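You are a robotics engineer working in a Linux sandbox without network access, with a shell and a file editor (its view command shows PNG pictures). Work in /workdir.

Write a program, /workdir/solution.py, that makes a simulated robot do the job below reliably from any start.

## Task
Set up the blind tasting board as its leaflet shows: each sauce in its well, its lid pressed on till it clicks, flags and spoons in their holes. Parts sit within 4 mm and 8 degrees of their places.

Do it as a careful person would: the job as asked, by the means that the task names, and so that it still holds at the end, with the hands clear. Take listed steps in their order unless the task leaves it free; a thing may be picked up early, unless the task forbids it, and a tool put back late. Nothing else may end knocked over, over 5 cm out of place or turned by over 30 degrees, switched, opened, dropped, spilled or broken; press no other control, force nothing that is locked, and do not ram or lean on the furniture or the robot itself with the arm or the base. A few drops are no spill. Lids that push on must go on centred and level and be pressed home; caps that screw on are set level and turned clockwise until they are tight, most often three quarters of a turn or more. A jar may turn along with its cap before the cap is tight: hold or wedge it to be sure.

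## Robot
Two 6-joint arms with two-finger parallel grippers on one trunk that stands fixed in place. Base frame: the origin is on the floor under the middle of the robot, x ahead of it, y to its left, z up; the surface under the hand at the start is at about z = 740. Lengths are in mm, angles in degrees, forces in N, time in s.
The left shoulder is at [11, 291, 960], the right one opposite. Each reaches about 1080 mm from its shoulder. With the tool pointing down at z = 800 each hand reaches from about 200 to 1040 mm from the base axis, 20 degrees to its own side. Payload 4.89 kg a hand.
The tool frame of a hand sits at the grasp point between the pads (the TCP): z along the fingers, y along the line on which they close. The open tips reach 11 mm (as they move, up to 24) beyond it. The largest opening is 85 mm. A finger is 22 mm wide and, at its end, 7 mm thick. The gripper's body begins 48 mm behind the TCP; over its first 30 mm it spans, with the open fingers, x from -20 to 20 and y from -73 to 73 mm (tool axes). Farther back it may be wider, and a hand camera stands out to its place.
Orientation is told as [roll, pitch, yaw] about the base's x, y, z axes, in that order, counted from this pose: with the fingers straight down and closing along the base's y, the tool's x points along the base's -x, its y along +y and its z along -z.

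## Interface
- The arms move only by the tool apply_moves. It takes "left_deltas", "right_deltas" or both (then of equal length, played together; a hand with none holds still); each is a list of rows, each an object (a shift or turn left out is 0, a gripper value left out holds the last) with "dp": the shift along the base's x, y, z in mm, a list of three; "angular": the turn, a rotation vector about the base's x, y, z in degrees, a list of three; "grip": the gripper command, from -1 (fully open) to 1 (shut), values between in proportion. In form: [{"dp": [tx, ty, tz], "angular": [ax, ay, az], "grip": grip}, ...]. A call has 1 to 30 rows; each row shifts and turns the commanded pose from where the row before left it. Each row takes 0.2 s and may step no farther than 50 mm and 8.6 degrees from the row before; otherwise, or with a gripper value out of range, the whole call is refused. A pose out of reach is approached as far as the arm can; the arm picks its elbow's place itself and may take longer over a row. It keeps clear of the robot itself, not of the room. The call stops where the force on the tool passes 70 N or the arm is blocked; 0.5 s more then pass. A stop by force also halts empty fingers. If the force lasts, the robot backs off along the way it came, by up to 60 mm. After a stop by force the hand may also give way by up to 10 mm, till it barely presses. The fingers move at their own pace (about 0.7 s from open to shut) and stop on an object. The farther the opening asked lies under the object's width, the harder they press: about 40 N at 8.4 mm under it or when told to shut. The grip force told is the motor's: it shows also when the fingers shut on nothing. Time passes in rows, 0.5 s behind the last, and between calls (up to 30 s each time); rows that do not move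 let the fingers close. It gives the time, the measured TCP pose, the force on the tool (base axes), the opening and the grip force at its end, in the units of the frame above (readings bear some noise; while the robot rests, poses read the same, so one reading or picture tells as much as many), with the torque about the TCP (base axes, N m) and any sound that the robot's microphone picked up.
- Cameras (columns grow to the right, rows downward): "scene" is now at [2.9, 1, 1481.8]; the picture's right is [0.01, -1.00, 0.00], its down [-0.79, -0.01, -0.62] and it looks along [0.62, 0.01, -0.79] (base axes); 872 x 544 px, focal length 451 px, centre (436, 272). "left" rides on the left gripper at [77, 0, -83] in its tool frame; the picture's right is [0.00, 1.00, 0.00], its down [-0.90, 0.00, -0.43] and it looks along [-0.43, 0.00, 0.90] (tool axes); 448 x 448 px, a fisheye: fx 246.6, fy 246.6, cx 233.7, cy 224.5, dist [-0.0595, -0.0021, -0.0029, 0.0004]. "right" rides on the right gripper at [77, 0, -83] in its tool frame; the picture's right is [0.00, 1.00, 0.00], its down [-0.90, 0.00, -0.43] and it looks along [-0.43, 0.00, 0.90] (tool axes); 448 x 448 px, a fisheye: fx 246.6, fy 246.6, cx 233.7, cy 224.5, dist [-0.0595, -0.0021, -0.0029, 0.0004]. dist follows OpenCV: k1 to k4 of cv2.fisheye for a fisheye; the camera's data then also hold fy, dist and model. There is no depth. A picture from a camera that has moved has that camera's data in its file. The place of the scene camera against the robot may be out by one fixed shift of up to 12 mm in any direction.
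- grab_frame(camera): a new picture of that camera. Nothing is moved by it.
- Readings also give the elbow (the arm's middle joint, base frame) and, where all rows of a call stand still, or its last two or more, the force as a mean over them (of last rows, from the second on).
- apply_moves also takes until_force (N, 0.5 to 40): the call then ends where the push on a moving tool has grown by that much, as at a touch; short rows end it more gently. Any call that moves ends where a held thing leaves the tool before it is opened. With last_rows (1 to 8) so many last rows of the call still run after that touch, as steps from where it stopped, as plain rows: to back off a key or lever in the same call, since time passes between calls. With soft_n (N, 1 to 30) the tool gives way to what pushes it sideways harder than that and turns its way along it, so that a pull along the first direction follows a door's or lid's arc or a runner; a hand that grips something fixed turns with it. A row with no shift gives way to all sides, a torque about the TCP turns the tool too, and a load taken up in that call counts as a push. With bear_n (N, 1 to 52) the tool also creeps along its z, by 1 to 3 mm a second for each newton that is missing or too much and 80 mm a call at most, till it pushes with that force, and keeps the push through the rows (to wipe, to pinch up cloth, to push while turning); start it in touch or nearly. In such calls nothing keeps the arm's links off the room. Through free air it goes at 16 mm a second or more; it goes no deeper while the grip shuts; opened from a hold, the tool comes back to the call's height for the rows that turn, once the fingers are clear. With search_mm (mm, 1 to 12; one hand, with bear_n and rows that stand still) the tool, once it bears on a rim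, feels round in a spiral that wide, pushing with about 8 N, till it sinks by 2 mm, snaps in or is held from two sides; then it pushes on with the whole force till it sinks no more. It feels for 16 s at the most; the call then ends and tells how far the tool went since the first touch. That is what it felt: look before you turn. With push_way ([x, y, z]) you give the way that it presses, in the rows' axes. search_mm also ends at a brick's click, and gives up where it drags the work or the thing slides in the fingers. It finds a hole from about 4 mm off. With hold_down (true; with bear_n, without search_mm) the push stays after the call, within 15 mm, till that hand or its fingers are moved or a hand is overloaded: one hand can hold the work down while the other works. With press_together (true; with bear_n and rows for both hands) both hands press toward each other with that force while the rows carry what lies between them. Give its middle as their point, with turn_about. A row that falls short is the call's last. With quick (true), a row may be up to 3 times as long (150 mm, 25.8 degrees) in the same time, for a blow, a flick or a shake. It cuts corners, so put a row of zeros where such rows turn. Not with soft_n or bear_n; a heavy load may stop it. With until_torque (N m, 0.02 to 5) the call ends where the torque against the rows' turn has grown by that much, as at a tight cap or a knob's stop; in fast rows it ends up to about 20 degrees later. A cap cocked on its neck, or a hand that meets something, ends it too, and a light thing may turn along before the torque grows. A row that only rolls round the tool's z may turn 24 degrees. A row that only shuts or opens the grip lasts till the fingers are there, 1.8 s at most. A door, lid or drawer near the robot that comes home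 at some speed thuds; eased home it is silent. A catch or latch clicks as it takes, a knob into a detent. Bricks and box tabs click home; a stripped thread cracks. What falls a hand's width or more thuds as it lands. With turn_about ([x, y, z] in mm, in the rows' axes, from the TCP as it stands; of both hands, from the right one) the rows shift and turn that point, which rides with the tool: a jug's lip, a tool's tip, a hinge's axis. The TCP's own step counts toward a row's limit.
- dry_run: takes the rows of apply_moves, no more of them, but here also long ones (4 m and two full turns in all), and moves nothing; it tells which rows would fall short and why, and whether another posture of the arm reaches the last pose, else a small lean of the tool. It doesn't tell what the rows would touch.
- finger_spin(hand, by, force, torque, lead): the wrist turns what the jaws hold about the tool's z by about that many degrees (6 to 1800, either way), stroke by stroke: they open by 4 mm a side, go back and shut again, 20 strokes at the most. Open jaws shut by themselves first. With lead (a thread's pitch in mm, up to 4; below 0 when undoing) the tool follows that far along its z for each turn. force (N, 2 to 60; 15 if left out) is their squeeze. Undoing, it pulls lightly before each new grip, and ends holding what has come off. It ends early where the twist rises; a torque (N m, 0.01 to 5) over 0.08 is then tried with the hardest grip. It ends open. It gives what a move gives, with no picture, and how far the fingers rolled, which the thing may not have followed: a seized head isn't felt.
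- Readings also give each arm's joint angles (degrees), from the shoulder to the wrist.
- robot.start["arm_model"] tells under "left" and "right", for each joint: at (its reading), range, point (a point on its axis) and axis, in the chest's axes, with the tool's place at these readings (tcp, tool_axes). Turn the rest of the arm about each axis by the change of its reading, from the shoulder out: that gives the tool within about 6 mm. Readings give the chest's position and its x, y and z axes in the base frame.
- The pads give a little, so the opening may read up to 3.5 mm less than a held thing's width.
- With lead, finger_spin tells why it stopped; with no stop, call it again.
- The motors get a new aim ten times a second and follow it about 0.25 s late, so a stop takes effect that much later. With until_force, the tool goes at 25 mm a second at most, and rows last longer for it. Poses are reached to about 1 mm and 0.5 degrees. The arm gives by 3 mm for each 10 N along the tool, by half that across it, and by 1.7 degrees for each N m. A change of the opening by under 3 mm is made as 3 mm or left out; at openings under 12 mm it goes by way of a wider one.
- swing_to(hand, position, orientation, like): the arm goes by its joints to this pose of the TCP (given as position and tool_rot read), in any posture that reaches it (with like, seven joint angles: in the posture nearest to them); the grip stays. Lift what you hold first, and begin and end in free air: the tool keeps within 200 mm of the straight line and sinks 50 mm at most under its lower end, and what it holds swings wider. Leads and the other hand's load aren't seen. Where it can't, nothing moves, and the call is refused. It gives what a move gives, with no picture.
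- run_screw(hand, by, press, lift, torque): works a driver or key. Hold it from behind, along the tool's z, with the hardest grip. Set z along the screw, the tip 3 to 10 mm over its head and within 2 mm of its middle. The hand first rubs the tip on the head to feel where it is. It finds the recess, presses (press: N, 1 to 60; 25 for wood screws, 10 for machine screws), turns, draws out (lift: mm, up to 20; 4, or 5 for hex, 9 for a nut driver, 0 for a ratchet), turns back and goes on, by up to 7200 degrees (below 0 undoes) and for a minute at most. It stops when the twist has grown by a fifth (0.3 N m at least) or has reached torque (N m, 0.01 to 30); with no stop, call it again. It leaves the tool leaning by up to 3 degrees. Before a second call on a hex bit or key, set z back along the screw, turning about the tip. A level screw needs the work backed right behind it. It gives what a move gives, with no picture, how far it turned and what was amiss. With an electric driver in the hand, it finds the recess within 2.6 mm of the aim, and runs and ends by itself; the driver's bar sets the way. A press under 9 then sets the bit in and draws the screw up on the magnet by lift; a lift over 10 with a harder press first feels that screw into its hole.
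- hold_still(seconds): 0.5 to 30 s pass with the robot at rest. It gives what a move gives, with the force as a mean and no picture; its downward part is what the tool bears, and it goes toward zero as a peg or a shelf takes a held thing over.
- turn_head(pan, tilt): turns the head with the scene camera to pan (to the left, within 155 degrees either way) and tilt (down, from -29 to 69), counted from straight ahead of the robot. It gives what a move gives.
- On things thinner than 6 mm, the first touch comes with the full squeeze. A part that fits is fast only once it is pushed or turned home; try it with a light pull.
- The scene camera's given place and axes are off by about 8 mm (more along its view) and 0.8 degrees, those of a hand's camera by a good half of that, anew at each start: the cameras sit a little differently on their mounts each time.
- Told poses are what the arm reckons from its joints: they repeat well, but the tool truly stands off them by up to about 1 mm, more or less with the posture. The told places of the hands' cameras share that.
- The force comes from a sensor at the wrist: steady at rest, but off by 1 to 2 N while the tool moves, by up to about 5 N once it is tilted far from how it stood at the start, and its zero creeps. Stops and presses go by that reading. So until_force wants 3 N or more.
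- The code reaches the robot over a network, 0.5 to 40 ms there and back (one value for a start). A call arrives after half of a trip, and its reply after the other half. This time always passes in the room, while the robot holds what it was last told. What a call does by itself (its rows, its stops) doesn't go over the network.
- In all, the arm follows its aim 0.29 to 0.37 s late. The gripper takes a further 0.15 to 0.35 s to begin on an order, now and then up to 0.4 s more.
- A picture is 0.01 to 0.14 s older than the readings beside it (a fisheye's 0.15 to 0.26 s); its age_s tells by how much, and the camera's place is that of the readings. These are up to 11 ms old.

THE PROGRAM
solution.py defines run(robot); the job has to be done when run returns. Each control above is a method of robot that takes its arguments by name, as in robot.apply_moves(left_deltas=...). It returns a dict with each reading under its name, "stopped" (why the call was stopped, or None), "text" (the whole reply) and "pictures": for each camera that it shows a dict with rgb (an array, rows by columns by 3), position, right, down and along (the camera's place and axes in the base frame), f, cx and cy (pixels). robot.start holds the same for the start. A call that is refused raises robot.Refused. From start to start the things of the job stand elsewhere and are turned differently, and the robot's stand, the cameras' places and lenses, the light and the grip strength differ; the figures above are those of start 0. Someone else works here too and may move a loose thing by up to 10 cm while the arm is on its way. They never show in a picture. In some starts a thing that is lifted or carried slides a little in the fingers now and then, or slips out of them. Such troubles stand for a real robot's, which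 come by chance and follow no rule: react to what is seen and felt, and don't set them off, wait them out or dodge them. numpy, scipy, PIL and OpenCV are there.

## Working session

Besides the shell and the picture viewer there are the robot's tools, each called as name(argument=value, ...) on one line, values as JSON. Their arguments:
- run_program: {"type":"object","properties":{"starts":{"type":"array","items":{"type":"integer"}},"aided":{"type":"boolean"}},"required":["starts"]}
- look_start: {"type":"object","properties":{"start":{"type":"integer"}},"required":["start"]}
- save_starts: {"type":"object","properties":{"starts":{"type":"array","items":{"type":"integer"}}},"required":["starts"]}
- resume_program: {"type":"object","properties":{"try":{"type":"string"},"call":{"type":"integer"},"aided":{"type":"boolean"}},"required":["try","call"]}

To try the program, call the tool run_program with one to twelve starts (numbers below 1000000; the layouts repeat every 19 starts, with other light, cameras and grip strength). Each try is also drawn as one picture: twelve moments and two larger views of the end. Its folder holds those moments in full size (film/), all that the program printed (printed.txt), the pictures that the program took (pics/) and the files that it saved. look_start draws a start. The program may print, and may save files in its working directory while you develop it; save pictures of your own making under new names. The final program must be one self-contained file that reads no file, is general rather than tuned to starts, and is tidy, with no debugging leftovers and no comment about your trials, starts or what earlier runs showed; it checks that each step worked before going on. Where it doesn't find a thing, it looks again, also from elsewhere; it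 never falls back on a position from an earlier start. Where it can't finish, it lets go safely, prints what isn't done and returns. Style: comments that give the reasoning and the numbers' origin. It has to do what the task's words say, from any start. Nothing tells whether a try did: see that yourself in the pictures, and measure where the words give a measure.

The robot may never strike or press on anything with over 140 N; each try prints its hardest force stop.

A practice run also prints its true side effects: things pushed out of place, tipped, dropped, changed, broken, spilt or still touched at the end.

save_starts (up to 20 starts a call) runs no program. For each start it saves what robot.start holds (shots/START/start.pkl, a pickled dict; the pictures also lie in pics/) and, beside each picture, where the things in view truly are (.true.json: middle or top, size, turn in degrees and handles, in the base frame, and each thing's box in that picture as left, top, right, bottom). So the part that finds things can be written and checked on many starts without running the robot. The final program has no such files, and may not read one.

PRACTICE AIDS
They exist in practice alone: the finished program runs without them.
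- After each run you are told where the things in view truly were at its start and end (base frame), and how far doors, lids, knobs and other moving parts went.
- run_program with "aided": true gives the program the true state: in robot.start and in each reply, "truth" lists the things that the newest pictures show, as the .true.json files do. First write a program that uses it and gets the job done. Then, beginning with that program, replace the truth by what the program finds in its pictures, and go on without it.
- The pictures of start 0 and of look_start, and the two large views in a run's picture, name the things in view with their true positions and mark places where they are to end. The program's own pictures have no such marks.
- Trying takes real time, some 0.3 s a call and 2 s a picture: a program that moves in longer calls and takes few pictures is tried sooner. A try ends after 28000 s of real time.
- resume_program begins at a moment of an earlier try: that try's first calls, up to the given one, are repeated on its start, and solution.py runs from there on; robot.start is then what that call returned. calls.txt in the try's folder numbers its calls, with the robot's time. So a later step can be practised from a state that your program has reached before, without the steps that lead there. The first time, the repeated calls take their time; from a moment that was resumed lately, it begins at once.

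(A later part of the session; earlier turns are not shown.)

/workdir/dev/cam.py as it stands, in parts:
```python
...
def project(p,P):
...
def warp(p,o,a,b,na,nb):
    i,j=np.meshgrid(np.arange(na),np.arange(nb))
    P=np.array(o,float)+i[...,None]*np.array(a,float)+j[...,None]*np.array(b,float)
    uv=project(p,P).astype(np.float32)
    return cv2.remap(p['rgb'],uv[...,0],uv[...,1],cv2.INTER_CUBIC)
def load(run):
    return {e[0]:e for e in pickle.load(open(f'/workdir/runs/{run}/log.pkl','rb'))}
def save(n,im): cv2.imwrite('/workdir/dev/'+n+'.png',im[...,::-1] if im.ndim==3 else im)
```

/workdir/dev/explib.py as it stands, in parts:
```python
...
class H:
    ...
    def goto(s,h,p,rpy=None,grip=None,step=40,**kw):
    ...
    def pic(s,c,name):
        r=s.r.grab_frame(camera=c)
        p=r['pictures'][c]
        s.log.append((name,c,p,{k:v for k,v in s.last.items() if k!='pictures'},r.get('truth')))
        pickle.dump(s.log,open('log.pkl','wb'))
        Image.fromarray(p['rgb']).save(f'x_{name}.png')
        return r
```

View /workdir/dev/m2.png

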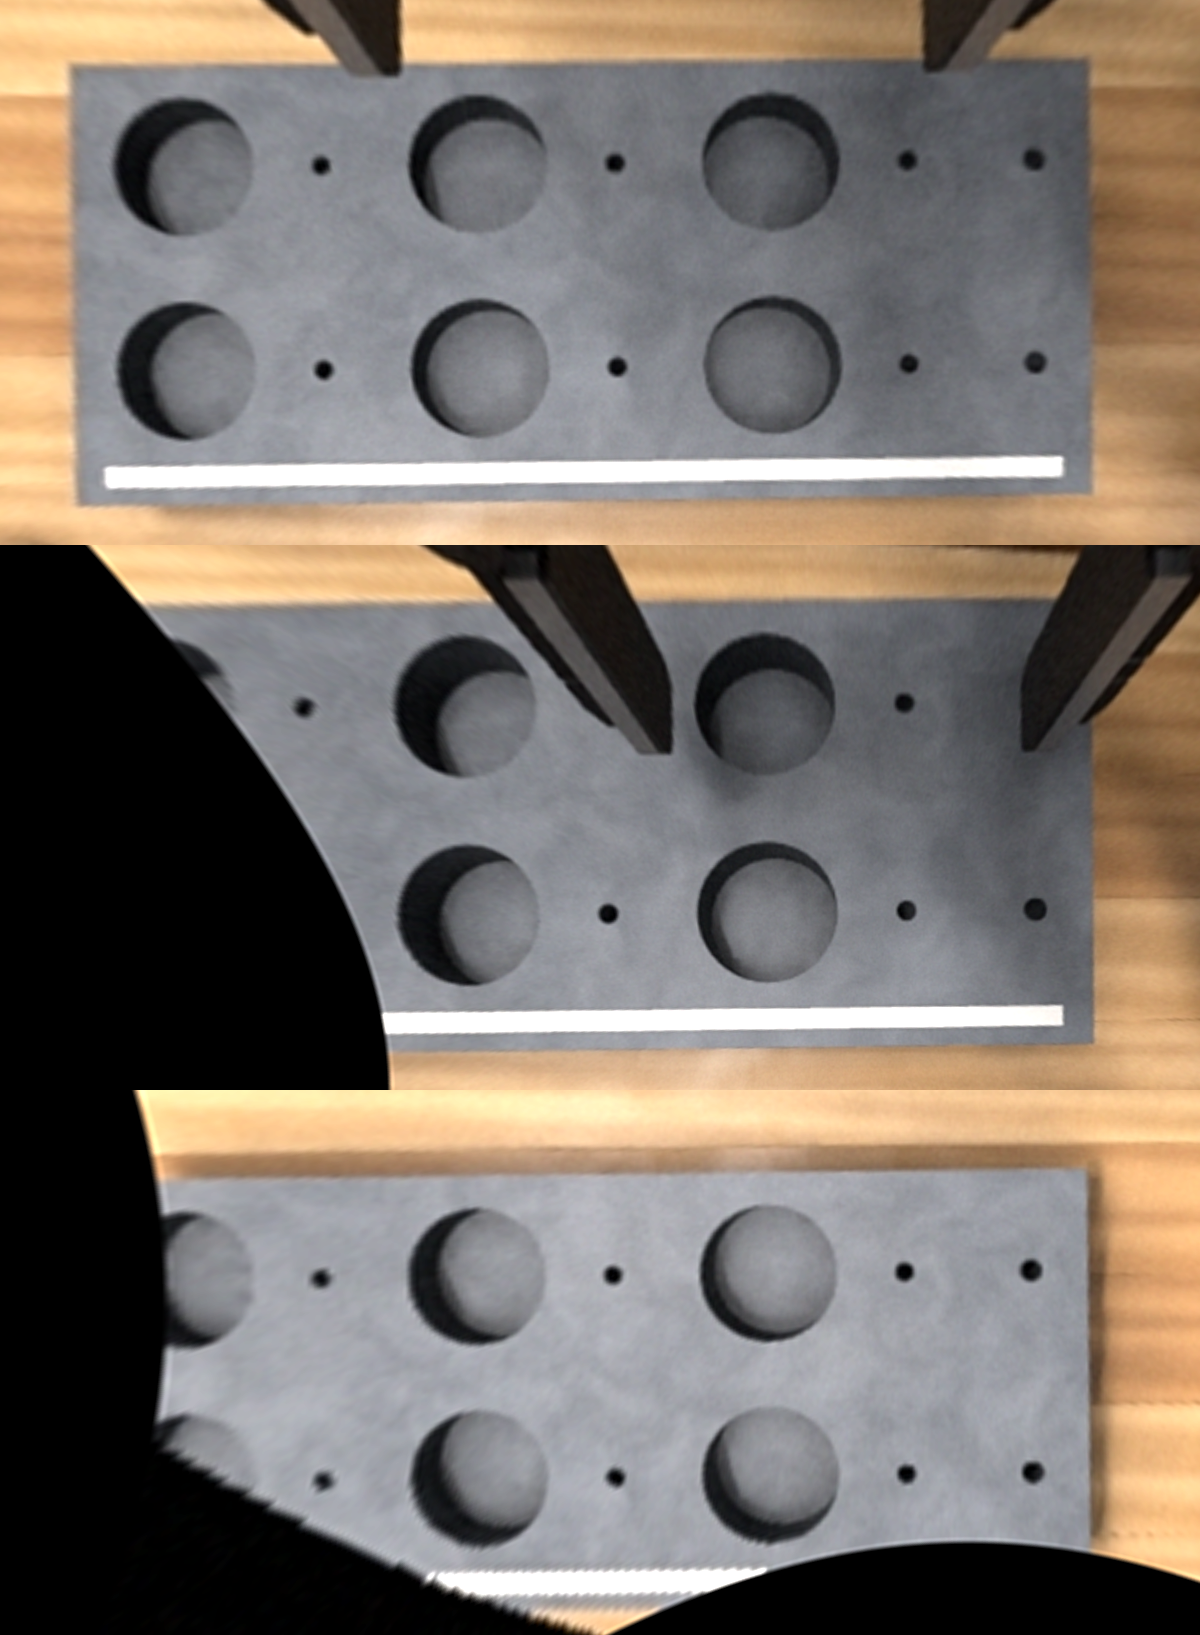

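```bash
cd /workdir; cat dev/explib.py > solution.py; cat >> solution.py <<'E'
def run(robot):
    h=H(robot)
    h.goto('left',[450,420,1050],[0,0,0])
    def views(a):
        c=np.array([540,-20,765.])
        h.goto(a,[560,-20,960],[0,0,0])
        for i,(rpy,cam) in enumerate([([0,0,0],[-50,0,170]),([0,0,0],[-50,70,130]),([0,0,0],[-50,-70,130]),([0,0,45],[-40,-40,170]),([0,0,90],[0,-70,170]),([0,0,90],[0,0,140]),([0,0,-45],[-40,40,170]),([0,0,-90],[0,70,170]),([0,0,-90],[0,0,140]),
              ([0,25,0],[0,0,200]),([0,-20,0],[-110,0,150]),([25,0,0],[-50,-60,170]),([-25,0,0],[-50,60,170]),([0,0,0],[-80,0,300])]):
            R=Rot.from_euler('xyz',rpy,degrees=True)
            p=c+cam-R.apply([-77,0,83])
            h.goto(a,p,rpy); h.last=robot.hold_still(seconds=0.5); print('   still',h.last[a+'_position'],h.last[a+'_tool_rot']); h.pic(a,f'{a}{i}')
    views('right')
    def touch(a,x,y,z0,z1):
        h.goto(a,[x,y,z0],[0,0,0],grip=1)
        r=h.goto(a,[x,y,z1],[0,0,0],step=1.5,until_force=4); print(r['text'].splitlines()[:3])
        h.last=robot.hold_still(seconds=0.5); print('   still',h.last[a+'_position'],h.last[a+'_force'])
        h.goto(a,[x,y,850],[0,0,0])
    h.goto('right',[560,-200,850],[0,0,0],grip=1)
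    # does the commanded pose persist?
    for i in range(3):
        h.last=robot.apply_moves(right_deltas=[{}]); print('zero',h.last['right_position'],h.last['right_tool_rot'],h.last['right_finger_gap'],h.last['right_gripper_force'])
    h.pic('right','closed')
    touch('right',430,0,775,755)
    touch('right',552,-10,800,775)
    touch('right',519,-54,800,765)
    for g in [0.9,0.8,0.7,0.5,0.25,0,-0.25,-0.5,-0.75,-1]:
        h.last=robot.apply_moves(right_deltas=[{'grip':g}]); print('grip',g,h.last['right_finger_gap'],h.last['right_gripper_force'],h.last['clock'])
        if g in (0.5,0,-0.5): h.pic('right',f'g{g}')
    h.goto('right',[450,-420,1050],[0,0,0])
    views('left')
    h.goto('left',[560,200,850],[0,0,0],grip=1)
    touch('left',430,0,775,755)
    touch('left',552,-10,800,775)
E
```

```text
(no output)
```

run_program(starts=[0])

```text
start 0: the program ran to its end; ended at 143 s after 127 calls; force stops 0; side effects: none; picture: runs/004_start0/film.png
truly, at the start (base frame, mm): barbecue sauce sample middle [428.0, -156.0, 760.0], turned -122.0 degrees; pink flag middle [696.0, 5.0, 786.0], turned -94.0 degrees; mustard sample middle [775.0, -54.0, 760.0], turned -137.0 degrees; blue flag middle [703.0, 136.0, 786.0], turned -94.0 degrees; ketchup sample middle [423.0, -246.0, 760.0], turned -168.0 degrees; white flag middle [688.0, -87.0, 786.0], turned -94.0 degrees; relish sample middle [764.0, -266.0, 760.0], turned 95.0 degrees; purple flag middle [704.0, 89.0, 786.0], turned -94.0 degrees; burger sauce sample middle [493.0, -257.0, 760.0], turned 111.0 degrees; black flag middle [691.0, -43.0, 786.0], turned -94.0 degrees; mayonnaise sample middle [616.0, -267.0, 760.0], turned 169.0 degrees; teal flag middle [697.0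, 45.0, 786.0], turned -94.0 degrees; tasting spoon middle [685.0, -129.0, 798.0], turned -94.0 degrees; tasting spoon middle [682.0, -173.0, 798.0], turned -94.0 degrees; sample lid middle [715.0, 254.0, 746.0], turned -80.0 degrees; sample lid middle [409.0, -65.0, 746.0], turned -96.0 degrees
truly, at the end (base frame, mm): barbecue sauce sample middle [428.0, -156.0, 760.0], turned -122.0 degrees; pink flag middle [696.0, 5.0, 786.0], turned -94.0 degrees; mustard sample middle [775.0, -54.0, 760.0], turned -137.0 degrees; blue flag middle [703.0, 136.0, 786.0], turned -94.0 degrees; ketchup sample middle [423.0, -246.0, 760.0], turned -168.0 degrees; white flag middle [688.0, -87.0, 786.0], turned -94.0 degrees; relish sample middle [764.0, -266.0, 760.0], turned 95.0 degrees; purple flag middle [704.0, 89.0, 786.0], turned -94.0 degrees; burger sauce sample middle [493.0, -257.0, 760.0], turned 111.0 degrees; black flag middle [691.0, -43.0, 786.0], turned -94.0 degrees; mayonnaise sample middle [616.0, -267.0, 760.0], turned 169.0 degrees; teal flag middle [697.0, 45.0, 786.0], turned -94.0 degrees; tasting spoon middle [685.0, -129.0, 798.0], turned -94.0 degrees; tasting spoon middle [682.0, -173.0, 798.0], turned -94.0 degrees; sample lid middle [715.0, 254.0, 746.0], turned -80.0 degrees; sample lid middle [409.0, -65.0, 746.0], turned -96.0 degrees
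one 110.0 []
   still [539.8, -27.4, 852.4] [-0.3, 0.1, -89.9]
goto left [540. -97. 822.] [0, 0, -90] -> [540.1, -97.1, 821.6] [0.1, 0.3, -89.9] [-0.2, -0.1, 0.0] 85.2 0.0 None 112.1 []
   still [540.2, -96.8, 821.8] [0.2, 0.1, -89.9]
goto left [574.7 -20.  857.2] [0, 25, 0] -> [575.2, -20.0, 858.3] [-0.3, 24.8, -0.2] [-0.7, 0.3, -0.8] 85.2 0.2 None 116.2 []
   still [575.3, -20.1, 858.3] [-0.3, 24.8, -0.3]
goto left [530.7 -20.  863.3] [0, -20, 0] -> [530.4, -19.9, 862.9] [0.1, -20.1, 0.4] [0.5, -0.4, 0.2] 85.2 0.1 None 119.2 []
   still [530.5, -19.9, 863.0] [0.1, -20.0, 0.3]
goto left [567.  -44.9 859.8] [25, 0, 0] -> [567.0, -45.2, 859.1] [25.2, 0.1, -0.1] [0.1, 0.0, -0.4] 85.2 0.1 None 121.8 []
   still [566.7, -45.0, 859.5] [25.1, 0.0, 0.0]
goto left [567.    4.9 859.8] [-25, 0, 0] -> [566.8, 4.6, 859.4] [-25.2, -0.2, -0.2] [-0.2, -0.9, 0.5] 85.2 0.0 None 124.9 []
   still [567.1, 4.8, 859.3] [-25.2, -0.2, -0.2]
goto left [537. -20. 982.] [0, 0, 0] -> [537.3, -19.8, 982.5] [0.0, -0.1, -0.1] [0.5, 0.1, -0.5] 85.2 0.1 None 127.4 []
   still [537.2, -19.9, 982.6] [0.0, 0.0, -0.1]
goto left [560 200 850] [0, 0, 0] -> [559.3, 199.5, 849.9] [-0.1, 0.2, 0.3] [0.4, 0.0, 0.5] 0.0 32.3 None 130.5 []
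goto left [430   0 775] [0, 0, 0] -> [429.9, 0.0, 775.2] [0.0, -0.4, -0.2] [0.1, 0.2, -0.2] 0.0 31.9 None 132.5 []
goto left [430   0 755] [0, 0, 0] -> [430.5, 0.2, 764.1] [-0.1, 0.1, -0.2] [0.0, 0.4, 0.9] 0.0 32.2 stopped in row 10 (left hand): the force on the tool changed by as much as was asked; the commanded pose now lies on the row's line, as far along as the tool got 135.1 []
['clock: 135.1', 'left_position: [430.5, 0.2, 764.1]', 'left_tool_rot: [-0.1, 0.1, -0.2]']
   still [430.5, 0.2, 764.1] [0.3, -0.2, 0.6]
goto left [430   0 850] [0, 0, 0] -> [430.0, 0.1, 850.3] [0.0, -0.2, 0.2] [0.1, -0.3, -0.2] 0.0 32.2 None 137.3 []
goto left [552 -10 800] [0, 0, 0] -> [552.1, -10.2, 798.7] [0.1, 0.1, 0.2] [0.3, -0.1, 0.1] 0.0 32.1 None 138.7 []
goto left [552 -10 775] [0, 0, 0] -> [551.6, -10.1, 789.9] [0.1, -0.1, -0.3] [0.5, -0.1, 0.6] 0.0 32.3 stopped in row 10 (left hand): the force on the tool changed by as much as was asked; the commanded pose now lies on the row's line, as far along as the tool got 141.2 []
['clock: 141.2', 'left_position: [551.6, -10.1, 789.9]', 'left_tool_rot: [0.1, -0.1, -0.3]']
   still [551.6, -10.1, 789.9] [0.3, -0.1, -0.1]
goto left [552 -10 850] [0, 0, 0] -> [552.4, -10.0, 850.4] [0.1, -0.1, 0.3] [0.2, 0.1, -0.3] 0.0 31.9 None 143.2 []
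```

```bash
cd /workdir; sed -n 1,75p runs/004_start0/printed.txt | cut -c1-260
```

```text
goto left [ 450  420 1050] [0, 0, 0] -> [449.7, 420.1, 1049.2] [-0.1, 0.0, 0.0] [0.2, 0.1, -0.3] 85.2 0.0 None 2.6 []
goto right [560 -20 960] [0, 0, 0] -> [559.4, -20.7, 959.8] [0.0, 0.0, 0.0] [-0.2, -0.1, 0.1] 85.2 0.0 None 5.3 []
goto right [567. -20. 852.] [0, 0, 0] -> [566.5, -20.6, 851.8] [0.0, 0.0, 0.0] [-0.2, -0.4, 0.5] 85.2 0.0 None 6.5 []
   still [566.4, -20.6, 852.2] [0.0, 0.0, 0.0]
goto right [567.  50. 812.] [0, 0, 0] -> [567.7, 50.1, 811.5] [-0.1, 0.0, 0.0] [-0.3, -0.3, -0.2] 85.2 0.0 None 8.9 []
   still [567.7, 49.8, 811.8] [0.0, 0.0, 0.0]
goto right [567. -90. 812.] [0, 0, 0] -> [567.1, -90.3, 812.6] [0.2, -0.1, 0.0] [0.0, 0.4, 0.5] 85.2 0.0 None 11.4 []
   still [567.2, -89.9, 812.4] [0.0, 0.0, 0.0]
goto right [554.4  -5.6 852. ] [0, 0, 45] -> [553.8, -5.0, 851.8] [0.0, -0.2, 45.1] [-0.2, -0.4, -0.7] 85.2 0.0 None 14.5 []
   still [553.8, -5.2, 851.7] [-0.1, -0.2, 45.2]
goto right [540. -13. 852.] [0, 0, 90] -> [540.4, -12.5, 851.6] [0.1, 0.2, 90.0] [0.3, 0.1, -0.2] 85.2 0.0 None 17.4 []
   still [540.4, -12.5, 851.7] [0.1, 0.2, 89.9]
goto right [540.  57. 822.] [0, 0, 90] -> [539.9, 56.9, 822.3] [0.1, 0.4, 89.9] [-0.7, -0.8, -0.3] 85.2 0.1 None 19.5 []
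   still [539.8, 56.8, 822.1] [0.1, 0.2, 89.9]
goto right [554.4 -34.4 852. ] [0, 0, -45] -> [555.3, -35.3, 852.6] [-0.2, -0.1, -44.9] [-0.1, 0.6, -0.2] 85.2 0.0 None 24.7 []
   still [555.1, -35.0, 852.6] [-0.4, -0.3, -44.9]
goto right [540. -27. 852.] [0, 0, -90] -> [540.6, -27.2, 852.3] [0.2, -0.1, -90.2] [0.6, -0.4, -0.7] 85.2 0.1 None 27.7 []
   still [540.6, -27.3, 852.2] [0.2, -0.1, -90.1]
goto right [540. -97. 822.] [0, 0, -90] -> [539.4, -97.7, 822.0] [0.1, 0.2, -90.1] [0.2, 1.1, -0.4] 85.2 0.0 None 29.8 []
   still [539.3, -97.4, 821.9] [0.1, 0.0, -90.1]
goto right [574.7 -20.  857.2] [0, 25, 0] -> [575.3, -18.8, 856.7] [0.2, 25.4, 0.2] [-0.5, -1.1, -1.8] 85.2 0.1 None 33.9 []
   still [575.2, -18.9, 856.7] [0.2, 25.3, 0.0]
goto right [530.7 -20.  863.3] [0, -20, 0] -> [532.0, -20.2, 863.3] [0.0, -20.0, -0.2] [0.0, 1.2, 0.3] 85.2 0.0 None 36.9 []
   still [531.0, -20.2, 863.6] [-0.1, -19.9, -0.1]
goto right [567.  -44.9 859.8] [25, 0, 0] -> [566.6, -44.9, 859.1] [24.8, -0.3, 0.1] [-0.7, 0.8, -0.4] 85.2 0.0 None 39.4 []
   still [567.0, -45.2, 858.9] [24.8, -0.3, 0.1]
goto right [567.    4.9 859.8] [-25, 0, 0] -> [567.3, 5.2, 860.8] [-24.7, -0.2, -0.1] [0.7, -1.0, 0.6] 85.2 0.0 None 42.5 []
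   still [567.3, 5.2, 860.5] [-24.6, -0.2, -0.1]
goto right [537. -20. 982.] [0, 0, 0] -> [536.3, -20.3, 981.7] [-0.2, 0.1, 0.0] [-0.3, 0.1, -0.7] 85.2 0.1 None 45.1 []
   still [536.6, -20.3, 981.4] [-0.3, 0.2, 0.0]
goto right [ 560 -200  850] [0, 0, 0] -> [560.0, -199.0, 850.0] [0.1, -0.2, 0.1] [-0.2, 0.3, -0.1] 0.0 32.3 None 48.0 []
zero [560.1, -199.0, 850.0] [0.0, -0.2, 0.1] 0.0 32.4
zero [560.1, -199.0, 850.0] [0.0, -0.2, 0.1] 0.0 32.5
zero [560.1, -199.0, 850.0] [0.0, -0.2, 0.1] 0.0 31.6
goto right [430   0 775] [0, 0, 0] -> [429.7, -0.4, 775.4] [0.0, 0.2, 0.1] [-0.1, 0.3, -0.1] 0.0 32.1 None 52.5 []
goto right [430   0 755] [0, 0, 0] -> [429.5, -0.7, 764.1] [0.2, 0.2, 0.1] [-0.1, 0.3, 1.1] 0.0 32.1 stopped in row 10 (right hand): the force on the tool changed by as much as was asked; the commanded pose now lies on the row's line, as far along as the tool 
['clock: 55.0', 'left_position: [450.1, 419.8, 1049.5]', 'left_tool_rot: [0.0, 0.0, 0.0]']
   still [429.5, -0.7, 764.1] [0.0, 0.4, 0.8]
goto right [430   0 850] [0, 0, 0] -> [430.6, -0.7, 849.7] [0.1, -0.2, 0.1] [-0.2, -0.4, -0.4] 0.0 32.2 None 57.2 []
goto right [552 -10 800] [0, 0, 0] -> [551.9, -9.2, 800.1] [0.0, 0.1, -0.4] [-0.4, 0.2, 0.1] 0.0 32.1 None 58.6 []
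goto right [552 -10 775] [0, 0, 0] -> [552.2, -9.3, 790.2] [0.0, 0.0, -0.5] [0.0, 0.3, 0.6] 0.0 31.9 stopped in row 9 (right hand): the force on the tool changed by as much as was asked; the commanded pose now lies on the row's line, as far along as the tool g
['clock: 61.0', 'left_position: [450.1, 419.8, 1049.5]', 'left_tool_rot: [0.0, 0.0, 0.0]']
   still [552.2, -9.3, 790.2] [-0.2, 0.3, -0.1]
goto right [552 -10 850] [0, 0, 0] -> [551.8, -9.8, 849.7] [0.0, -0.1, 0.0] [0.1, 0.3, -1.0] 0.0 30.9 None 63.0 []
goto right [519 -54 800] [0, 0, 0] -> [518.9, -54.0, 800.4] [0.1, -0.1, 0.0] [0.5, 0.4, 0.0] 0.0 32.0 None 64.0 []
goto right [519 -54 765] [0, 0, 0] -> [518.6, -54.2, 778.1] [0.0, 0.0, 0.0] [0.1, 0.1, 0.3] 0.0 32.3 stopped in row 17 (right hand): the force on the tool changed by as much as was asked; the commanded pose now lies on the row's line, as far along as the tool 
['clock: 67.9', 'left_position: [450.1, 419.8, 1049.5]', 'left_tool_rot: [0.0, 0.0, 0.0]']
   still [518.7, -54.1, 778.1] [0.0, 0.4, 0.0]
goto right [519 -54 850] [0, 0, 0] -> [519.5, -53.8, 850.3] [0.0, -0.1, 0.0] [0.2, 0.0, -0.4] 0.0 32.0 None 69.9 []
grip 0.9 3.9 0.1 70.9
grip 0.8 8.1 0.1 72.1
grip 0.7 12.9 0.2 73.3
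grip 0.5 20.7 0.0 74.5
grip 0.25 32.1 0.1 75.8
grip 0 43.2 0.0 77.0
grip -0.25 53.1 0.0 78.4
grip -0.5 63.9 0.0 79.6
grip -0.75 75.3 0.1 80.9
grip -1 85.2 0.0 82.1
goto right [ 450 -420 1050] [0, 0, 0] -> [449.3, -420.4, 1048.9] [0.7, 0.0, 0.1] [0.2, 0.1, -0.3] 85.2 0.0 None 84.9 []
goto left [560 -20 960] [0, 0, 0] -> [559.4, -19.8, 959.7] [0.2, 0.0, 0.0] [0.1, 0.8, -0.3] 85.2 0.1 None 87.9 []
goto left [567. -20. 852.] [0, 0, 0] -> [566.2, -19.8, 851.8] [0.0, 0.1, 0.0] [0.2, -0.1, 0.0] 85.2 0.1 None 89.1 []
   still [566.3, -19.8, 852.1] [0.0, 0.0, 0.0]
goto left [567.  50. 812.] [0, 0, 0] -> [567.1, 50.2, 811.5] [-0.3, 0.0, 0.0] [0.4, 0.1, 0.3] 85.2 0.1 None 91.4 []
   still [567.0, 49.9, 811.4] [-0.2, 0.0, 0.0]
goto left [567. -90. 812.] [0, 0, 0] -> [566.4, -90.2, 812.2] [0.0, 0.1, 0.0] [0.1, 0.2, -0.4] 85.2 0.1 None 93.9 []
   still [567.5, -89.8, 812.4] [-0.2, 0.0, 0.0]
goto left [554.4  -5.6 852. ] [0, 0, 45] -> [554.8, -6.0, 852.0] [0.2, -0.1, 45.2] [0.4, 0.2, -0.2] 85.2 0.0 None 96.9 []
   still [554.7, -6.0, 851.9] [0.3, -0.1, 45.1]
goto left [540. -13. 852.] [0, 0, 90] -> [539.6, -13.7, 852.0] [-0.1, 0.0, 90.1] [0.1, -0.1, -0.3] 85.2 0.0 None 99.8 []
   still [539.5, -13.6, 852.1] [-0.1, 0.0, 89.9]
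goto left [540.  57. 822.] [0, 0, 90] -> [539.5, 57.4, 822.0] [-0.1, 0.2, 89.9] [-0.2, -0.1, 0.1] 85.2 0.0 None 101.9 []
   still [539.6, 57.2, 821.9] [-0.1, 0.0, 89.9]
goto left [554.4 -34.4 852. ] [0, 0, -45] -> [554.7, -34.5, 852.3] [0.2, 0.1, -45.2] [-0.1, 0.2, -0.2] 85.2 0.1 None 107.1 []
   still [554.7, -34.2, 852.2] [0.2, 0.1, -45.0]
```

```bash
cd /workdir/dev; cat > ba.py <<'E'
from cam import *
from scipy.optimize import least_squares
from scipy.spatial.transform import Rotation as Rot
L=load('004_start0')
np.set_printoptions(precision=2,suppress=True,linewidth=160)
def corr(p,c):
    A=np.stack([p['right'],p['down'],p['along']],1)
    q=dict(p); q['position']=p['position']+A@c[:3]
    B=A@Rot.from_rotvec(c[3:6],degrees=True).as_matrix()
    q['right'],q['down'],q['along']=B.T
    if len(c)>6:
        q['f']=p['f']+c[6]; q['fy']=p['fy']+c[6]; q['cx']=p['cx']+c[7]; q['cy']=p['cy']+c[8]
    return q
holes=np.array([[x,y] for x in (586,519) for y in (92,-4,-99,-140)],float)
def blob(p,xy,R=9):
    s=0.25;n=int(2*R/s)+1
    for it in range(3):
        g=warp(p,[xy[0]-R,xy[1]-R,766],[s,0,0],[0,s,0],n,n).astype(float).mean(2)
        g=cv2.GaussianBlur(g,(0,0),1.5)
        if it==0:
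            k=np.unravel_index(cv2.GaussianBlur(g,(0,0),7).argmin(),g.shape); xy=xy-R+np.array([k[1],k[0]])*s; R=6;n=int(2*R/s)+1; continue
        ii,jj=np.meshgrid(np.arange(n)*s-R,np.arange(n)*s-R); rr=np.hypot(ii,jj)
        ring=g[(rr>4.8)&(rr<6)]; bg=np.median(ring); lo=np.median(g[rr<1.5])
        if lo>0.6*bg or ring.std()>0.15*bg: return None
        w=np.clip((0.8*bg-g)/(0.8*bg-(0.7*lo+0.3*bg)),0,1)*(rr<4.8)
        xy=xy+np.array([(w*ii).sum(),(w*jj).sum()])/w.sum()
    dia=2*np.sqrt(((g<(bg+lo)/2)&(rr<4.8)).sum()*s*s/np.pi)
    return xy,dia
res={}
for arm in ['right','left']:
    obs=[]
    for i in range(14):
        p=L[f'{arm}{i}'][2]
        for k,hh in enumerate(holes):
            b=blob(p,hh.copy())
            if b is not None: obs.append((i,k,project(p,[*b[0],766]),b[1]))
    print(arm,len(obs),[round(np.median([o[3] for o in obs if o[1]==k]),2) for k in range(8)])
    for nc in (6,9):
        def f(x):
            c=x[:nc]; H=x[nc:nc+16].reshape(8,2); z=x[-1]
            Q={i:corr(L[f'{arm}{i}'][2],c) for i in range(14)}
            return np.concatenate([project(Q[i],[*H[k],z])-uv for i,k,uv,_ in obs])
        r=least_squares(f,np.r_[np.zeros(nc),holes.ravel(),766],loss='soft_l1',f_scale=0.5)
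        print('c',r.x[:nc],'z',r.x[-1],'rms',np.sqrt((r.fun**2).mean()))
        H=r.x[nc:nc+16].reshape(8,2); print(H.T)
        print(' gaps',np.linalg.norm(np.diff(H[:4],axis=0),axis=1),np.linalg.norm(np.diff(H[4:],axis=0),axis=1),np.linalg.norm(H[:4]-H[4:],axis=1))
        if nc==6:
            res[arm]=(r.x[:6],H)
            e=r.fun.reshape(-1,2); I=np.array([o[0] for o in obs])
            for i in range(14): print('  view',i,(I==i).sum(),e[I==i].mean(0),e[I==i].std(0))
pickle.dump(res,open('ba.pkl','wb'))
E
python3 ba.py
```

```text
right 109 [np.float64(5.66), np.float64(5.74), np.float64(5.66), np.float64(6.78), np.float64(5.57), np.float64(5.9), np.float64(5.9), np.float64(6.84)]/workdir/dev/ba.py:25: RuntimeWarning: invalid value encountered in divide
  w=np.clip((0.8*bg-g)/(0.8*bg-(0.7*lo+0.3*bg)),0,1)*(rr<4.8)
Traceback (most recent call last):
  File "/workdir/dev/ba.py", line 43, in <module>
    r=least_squares(f,np.r_[np.zeros(nc),holes.ravel(),766],loss='soft_l1',f_scale=0.5)
ValueError: Residuals are not finite in the initial point.
```

```bash
cd /workdir/dev; sed -i 's/if lo>0.6\*bg or ring.std()>0.15\*bg: return None/if lo>=0.6*bg or ring.std()>0.15*bg or bg<25: return None/' ba.py; python3 ba.py
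```

```text
right 104 [np.float64(5.68), np.float64(5.74), np.float64(5.66), np.float64(6.78), np.float64(5.71), np.float64(5.9), np.float64(5.9), np.float64(6.87)]
c [ 0.25  0.47  4.9   0.1  -0.47  0.5 ] z 766.1339892199566 rms 0.1662115753610085
[[ 583.99  583.97  583.89  583.95  519.92  519.95  519.9   519.89]
 [  87.29   -4.88  -96.82 -136.82   87.21   -4.92  -96.75 -136.75]]
 gaps [92.16 91.94 40.  ] [92.13 91.84 40.  ] [64.06 64.02 63.99 64.06]
  view 0 8 [-0.08 -0.05] [0.11 0.03]
  view 1 8 [-0.13 -0.17] [0.19 0.07]
  view 2 7 [-0.16 -0.1 ] [0.13 0.06]
  view 3 7 [0.12 0.1 ] [0.09 0.1 ]
  view 4 8 [ 0.14 -0.16] [0.1  0.12]
  view 5 5 [-0.09 -0.04] [0.15 0.1 ]
  view 6 8 [-0.05  0.15] [0.24 0.2 ]
  view 7 8 [ 0.03 -0.1 ] [0.08 0.08]
  view 8 6 [-0.07 -0.18] [0.1  0.06]
  view 9 7 [0.02 0.1 ] [0.1  0.06]
  view 10 8 [-0.1   0.23] [0.06 0.03]
  view 11 8 [0.1  0.02] [0.07 0.06]
  view 12 8 [0.16 0.3 ] [0.08 0.08]
  view 13 8 [ 0.03 -0.1 ] [0.05 0.04]
c [ 0.3   0.49  4.75  0.08 -0.25  0.5   0.2   0.95  0.1 ] z 766.1288949870547 rms 0.16224850114729925
[[ 583.97  583.97  583.92  583.95  519.9   519.95  519.92  519.91]
 [  87.27   -4.85  -96.79 -136.81   87.19   -4.9   -96.74 -136.75]]
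 gaps [92.12 91.95 40.01] [92.09 91.84 40.01] [64.07 64.02 64.   64.04]
left 103 [np.float64(5.25), np.float64(5.26), np.float64(5.34), np.float64(6.15), np.float64(5.21), np.float64(5.41), np.float64(5.39), np.float64(6.24)]
c [ 1.02 -2.43 -1.48 -0.05 -0.14 -0.13] z 765.5562452322981 rms 0.1434167506806096
[[ 584.12  584.04  583.87  583.98  520.11  520.11  519.96  519.94]
 [  87.04   -4.99  -96.89 -136.8    87.01   -5.08  -96.8  -136.76]]
 gaps [92.03 91.91 39.91] [92.09 91.72 39.96] [64.02 63.93 63.91 64.04]
  view 0 8 [-0.05 -0.08] [0.09 0.08]
  view 1 7 [-0.16 -0.12] [0.05 0.05]
  view 2 7 [-0.17  0.01] [0.15 0.1 ]
  view 3 8 [0.16 0.06] [0.15 0.08]
  view 4 8 [0.04 0.03] [0.09 0.11]
  view 5 4 [-0.07 -0.09] [0.12 0.09]
  view 6 8 [ 0.18 -0.16] [0.07 0.05]
  view 7 8 [0.04 0.05] [0.09 0.17]
  view 8 6 [-0.03 -0.06] [0.14 0.16]
  view 9 7 [ 0.04 -0.09] [0.09 0.09]
  view 10 8 [0.11 0.01] [0.1  0.08]
  view 11 8 [-0.12  0.27] [0.07 0.09]
  view 12 8 [-0.07  0.05] [0.06 0.06]
  view 13 8 [-0.01  0.03] [0.03 0.07]
c [ 1.06 -2.4  -1.61 -0.1   0.07 -0.14  0.18  0.87  0.25] z 765.5541767893988 rms 0.1402421354346666
[[ 584.09  584.04  583.88  583.99  520.07  520.1   519.98  519.97]
 [  87.03   -4.96  -96.87 -136.78   86.99   -5.07  -96.79 -136.76]]
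 gaps [91.99 91.91 39.91] [92.06 91.72 39.97] [64.02 63.93 63.9  64.02]
```

```bash
cd /workdir/dev; cat >> cam.py <<'E'
from scipy.spatial.transform import Rotation as Rot
np.set_printoptions(precision=2,suppress=True,linewidth=160)
def corr(p,c):
    A=np.stack([p['right'],p['down'],p['along']],1)
    q=dict(p); q['position']=p['position']+A@c[:3]
    B=A@Rot.from_rotvec(c[3:6],degrees=True).as_matrix()
    q['right'],q['down'],q['along']=B.T
    return q
def grid(im,o,a,b,step=10,labels=None):
    im=im.copy()
    for ax,(o_,d) in enumerate(zip(o,(a,b))):
        n=im.shape[1-ax]
        vals=np.arange(np.ceil(min(o_,o_+d*n)/step)*step,max(o_,o_+d*n),step)
        for v in vals:
            k=int(round((v-o_)/d))
            if ax==0:
                cv2.line(im,(k,0),(k,8),(0,255,255),1); cv2.putText(im,f'{v:.0f}',(k-12,20),0,0.35,(0,255,255),1)
            else:
                cv2.line(im,(0,k),(8,k),(0,255,255),1); cv2.putText(im,f'{v:.0f}',(10,k+4),0,0.35,(0,255,255),1)
    return im
E
cat > geo1.py <<'E'
from cam import *
from scipy.ndimage import map_coordinates, gaussian_filter1d
L=load('004_start0'); c=pickle.load(open('ba.pkl','rb'))['right'][0]
s=0.2
ims=np.array([warp(corr(L[f'right{i}'][2],c),[632,170,766],[0,-s,0],[-s,0,0],1750,850) for i in [0,3,4,6,7,9,10,11,12,13]])
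med=np.median(ims,axis=0); g=med.mean(2)
save('m1',grid(np.clip(med*1.6,0,255).astype(np.uint8),(170,632),-s,-s,20))
def prof(x0,y0,x1,y1):
    n=int(np.hypot(x1-x0,y1-y0)/0.05); X=np.linspace(x0,x1,n); Y=np.linspace(y0,y1,n)
    v=np.stack([map_coordinates(med[...,k],[(632-X)/s,(170-Y)/s],order=1) for k in range(3)],1)
    d=np.linalg.norm(gaussian_filter1d(v,6,axis=0,order=1),axis=1); k=d.argmax(); return round(X[k],2),round(Y[k],2)
print('back edge',[prof(608,y,625,y) for y in (120,50,-30,-120)])
print('front edge',[prof(465,y,479,y) for y in (120,50,-30,-120)])
print('stripe front',[prof(478.5,y,483,y) for y in (120,50,-30,-120)],'back',[prof(484,y,492,y) for y in (120,50,-30,-120)])
print('stripe ends',prof(484,140,484,158),prof(484,-140,484,-150))
print('ends',[prof(x,158,x,169) for x in (500,550,600)],[prof(x,-150,x,-165) for x in (500,550,600)])
# wells from single views: dark wall arcs
from scipy.optimize import least_squares
for cx in (584,520):
  for cy in (131,39,-53):
    pts=[]
    for im in ims:
        gg=im.mean(2)
        for a in np.arange(0,360,6):
            r=np.arange(19,26,0.05); X=cx+r*np.cos(np.radians(a)); Y=cy+r*np.sin(np.radians(a))
            v=map_coordinates(gg,[(632-X)/s,(170-Y)/s],order=1)
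            if v[:30].mean()<0.45*v[-30:].mean() and v[-30:].mean()>50:
                k=gaussian_filter1d(v,6,order=1).argmax(); pts.append((X[k],Y[k]))
    pts=np.array(pts); r=least_squares(lambda x:np.hypot(*(pts-x[:2]).T)-x[2],[cx,cy,22],loss='soft_l1',f_scale=0.2); print(len(pts),r.x,r.fun.std())
L3=load('003_start0')
u=np.array([np.sin(np.radians(4)),np.cos(np.radians(4)),0])
out=[]
for n in ['rack1','rack2']:
    p=corr(L3[n][2],c)
    out.append(warp(p,[740,180,766],[0,-0.25,0],[-0.25,0,0],1600,400))
    out[-1]=grid(np.clip(out[-1]*1.8,0,255).astype(np.uint8),(180,740),-0.25,-0.25,20)
    out.append(warp(p,np.array([694,0,860])+180*u,-0.25*u,[0,0,-0.25],1600,480))
    out[-1]=grid(np.clip(out[-1]*1.8,0,255).astype(np.uint8),(180,860),-0.25,-0.25,10)
save('m2',np.vstack(out))
E
python3 geo1.py
```

```text
back edge [(np.float64(615.77), np.float64(120.0)), (np.float64(616.27), np.float64(50.0)), (np.float64(615.67), np.float64(-30.0)), (np.float64(616.17), np.float64(-120.0))]
front edge [(np.float64(477.54), np.float64(120.0)), (np.float64(478.0), np.float64(50.0)), (np.float64(477.65), np.float64(-30.0)), (np.float64(477.54), np.float64(-120.0))]
stripe front [(np.float64(482.65), np.float64(120.0)), (np.float64(482.7), np.float64(50.0)), (np.float64(479.01), np.float64(-30.0)), (np.float64(482.6), np.float64(-120.0))] back [(np.float64(489.89), np.float64(120.0)), (np.float64(490.04), np.float64(50.0)), (np.float64(489.94), np.float64(-30.0)), (np.float64(490.04), np.float64(-120.0))]
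stripe ends (np.float64(484.0), np.float64(156.3)) (np.float64(484.0), np.float64(-145.18))
ends [(np.float64(500.0), np.float64(165.74)), (np.float64(550.0), np.float64(165.84)), (np.float64(600.0), np.float64(165.53))] [(np.float64(500.0), np.float64(-154.77)), (np.float64(550.0), np.float64(-154.92)), (np.float64(600.0), np.float64(-154.92))]
316 [584.06 130.42  21.5 ] 0.3698855772399994
317 [583.97  38.17  21.58] 0.34338002778500265
289 [583.95 -53.95  21.55] 0.23238840656362272
281 [519.96 130.42  21.47] 0.3178682395570059
307 [519.89  38.19  21.52] 0.2106687967932804
277 [519.86 -53.89  21.57] 0.1861377920786899
```

View /workdir/dev/m2.png

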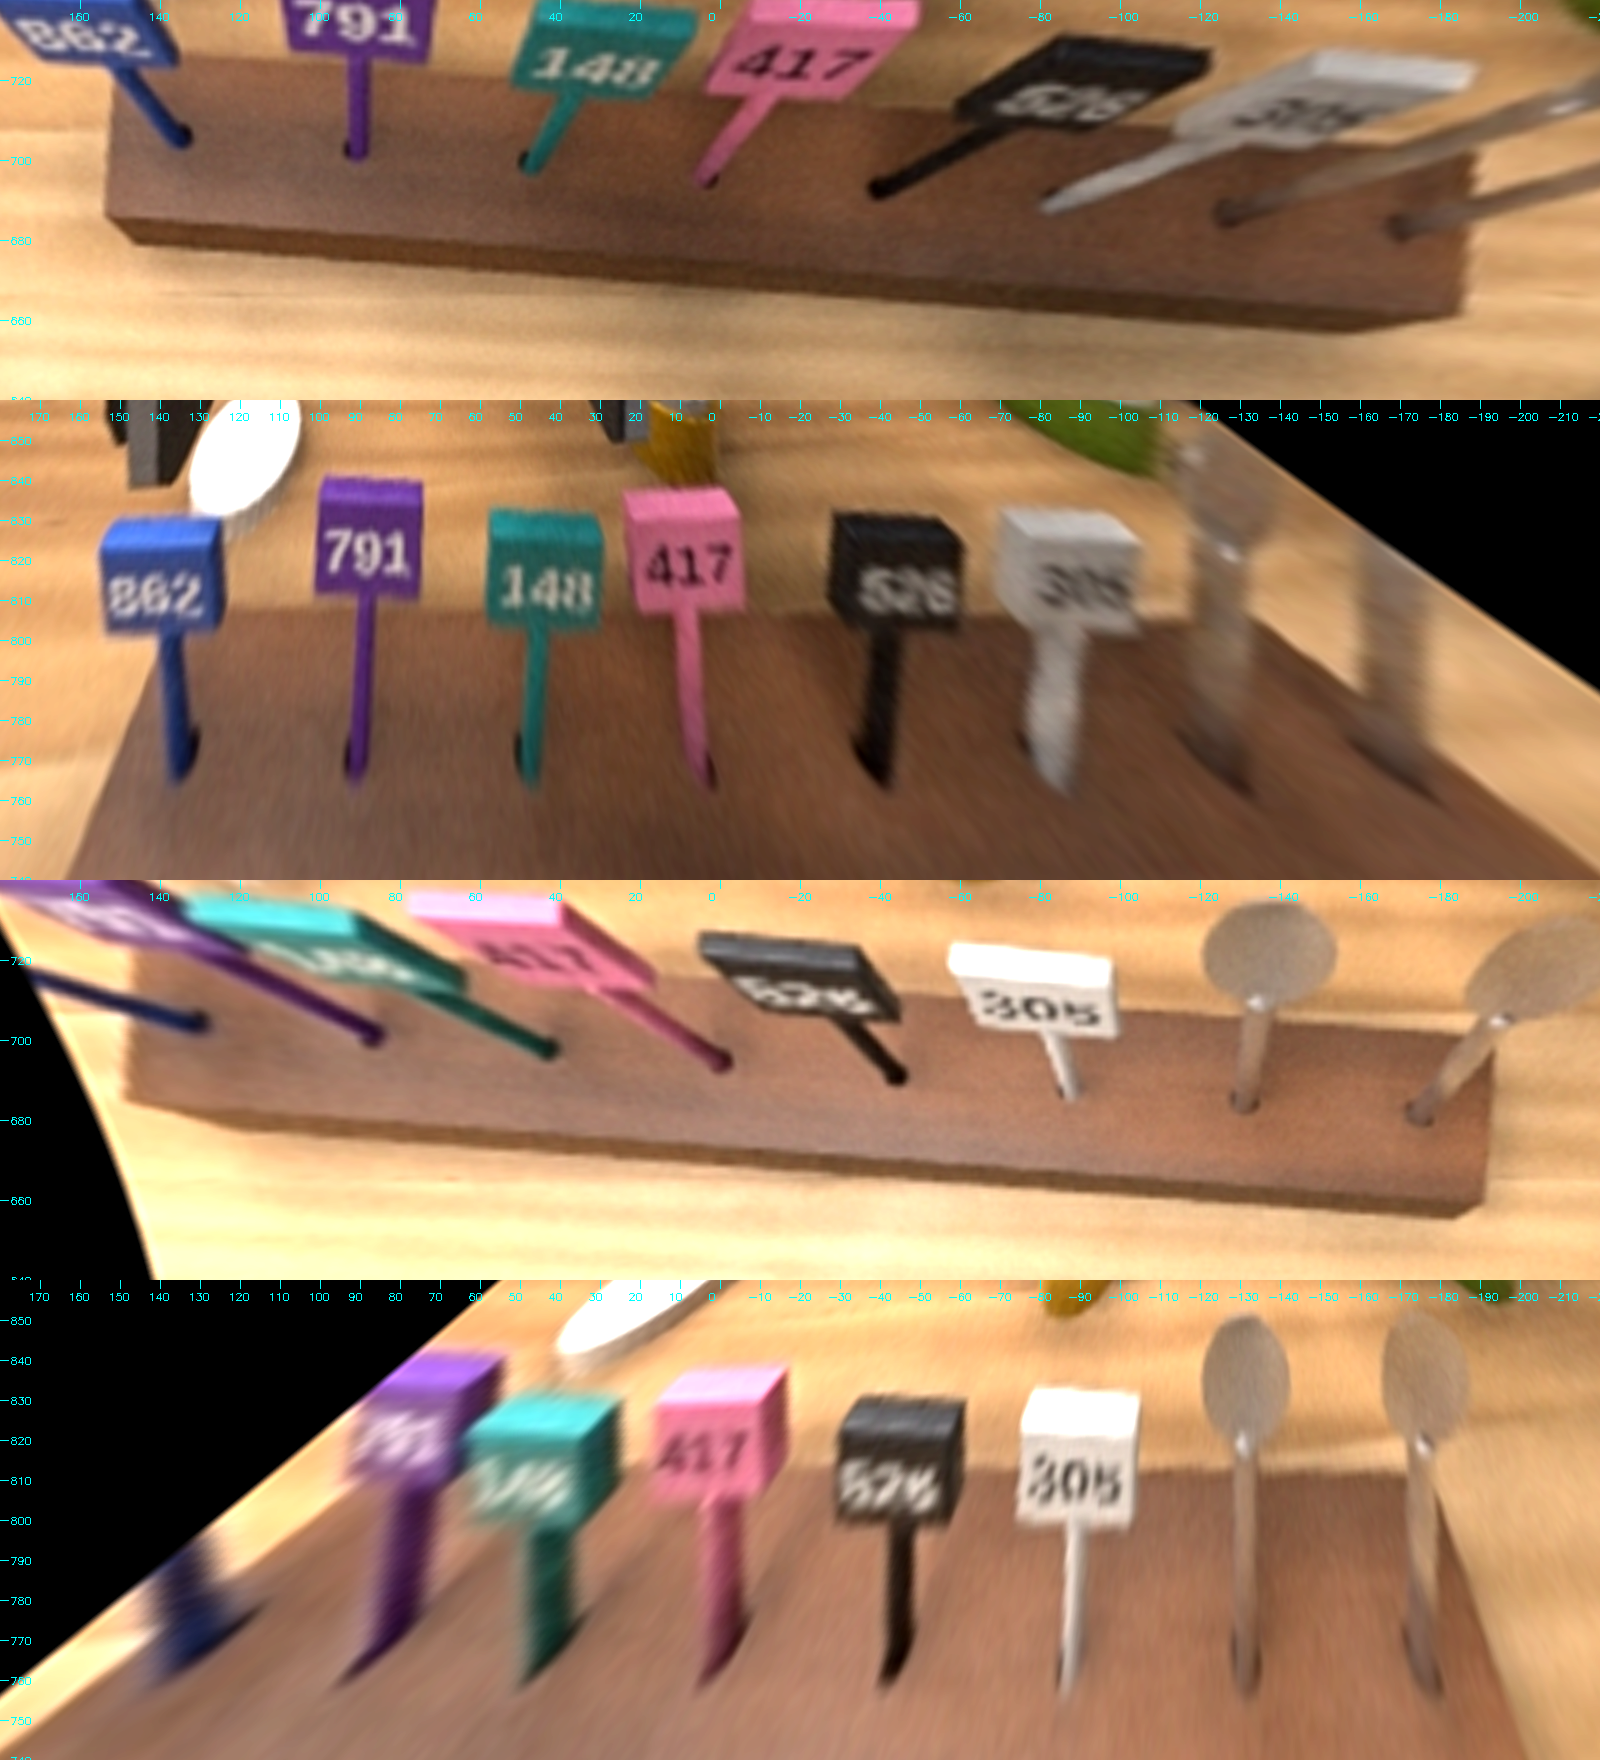

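```bash
cd /workdir; cat dev/explib.py > solution.py; cat >> solution.py <<'E'
def G(gap): return float(np.clip(1-gap/42.6,-1,1))
def run(robot):
    h=H(robot); a='right'
    def grip(gap):
        h.last=robot.apply_moves(right_deltas=[{'grip':G(gap)}]); print('grip',gap,'->',h.last['right_finger_gap'],h.last['right_gripper_force'],h.last['right_force'],h.last['right_position'],h.last['stopped'],h.last['clock'])
    def fine(p,rpy):
        h.goto(a,p,rpy)
        for i in range(2): h.goto(a,p,rpy)
    def truth(name):
        r=robot.grab_frame(camera='right')
        print('   truth',[t for t in r['truth'] if name in t['name']])
    def extra(r):
        print('   ',{k:v for k,v in r.items() if k not in robot.start and k not in('truth',)},[l for l in r['text'].splitlines() if not l.startswith(('left','right','chest','head','clock'))])
    h.goto('left',[520,260,1050],[0,0,0])
    h.goto('left',[520,80,1000],[-90,0,0])
    h.goto(a,[520,-120,960],[0,0,0]); h.pic('left','g_side')
    h.goto(a,[520,-120,960],[0,0,90]); h.pic('left','g_85')
    for g in (56,42,16,0):
        grip(g); h.pic('left',f'g_{g}')
    def show(name):
        h.goto(a,[520,-120,930],None)
        h.goto(a,[520,-100,1020],[0,0,0]); h.pic('left',name+'_a')
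        h.goto(a,[520,-100,1020],[0,0,90]); h.pic('left',name+'_b')
        h.goto(a,[520,-120,930],None)
    # jar
    h.goto(a,[616,-267,900],[0,0,0],grip=G(60)); h.goto(a,[616,-267,800]); fine([616,-267,776],[0,0,0]); grip(38); h.pic(a,'jar_held0')
    h.goto(a,[616,-267,850]); show('jar'); h.goto(a,[520,-53.9,850],[0,0,0]); fine([520,-53.9,808],[0,0,0]); h.pic(a,'jar_over'); truth('mayo')
    extra(h.goto(a,[520,-53.9,786],step=2,until_force=5)); h.pic(a,'jar_in'); grip(56); h.goto(a,[520,-53.9,850]); h.pic(a,'jar_done'); truth('mayo')
    # lid
    h.goto(a,[409,-65,850],[0,0,0],grip=G(62)); h.goto(a,[409,-65,790]); fine([409,-65,764],[0,0,0]); grip(41); h.pic(a,'lid_held0')
    h.goto(a,[409,-65,850]); show('lid'); h.goto(a,[520,-53.9,850],[0,0,0]); fine([520,-53.9,824],[0,0,0]); h.pic(a,'lid_over'); truth('lid')
    extra(h.goto(a,[520,-53.9,805],step=1.5,until_force=5)); h.pic(a,'lid_on'); truth('lid')
    for F in (10,20,30,40,50):
        h.last=robot.apply_moves(right_deltas=[{}]*5,bear_n=F); print('bear',F,h.last['right_position'],h.last['right_force'],h.last['right_finger_gap'],h.last['stopped'],h.last['clock']); extra(h.last); truth('lid')
        if 'click' in h.last['text']: break
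    h.pic(a,'lid_pressed'); grip(60); h.goto(a,[520,-53.9,870]); h.pic(a,'lid_done'); truth('lid'); truth('mayo')
    # flag
    h.goto(a,[688,-87,890],[0,0,86],grip=G(20)); h.goto(a,[686.5,-88.5,860]); h.pic(a,'flag_pre'); fine([686.5,-88.5,832],[0,0,86]); h.pic(a,'flag_pre2'); grip(0); h.pic(a,'flag_held0'); truth('white')
    h.goto(a,[686.5,-88.5,870],step=10); h.goto(a,[686.5,-88.5,930]); h.pic(a,'flag_held1'); truth('white')
    show('flag'); h.goto(a,[584,-96.8,900],[0,0,90]); fine([584,-96.8,862],[0,0,90]); h.pic(a,'flag_over'); truth('white')
    extra(h.goto(a,[584,-96.8,830],step=2,until_force=4)); h.pic(a,'flag_in'); truth('white')
E
```

```text
(no output)
```

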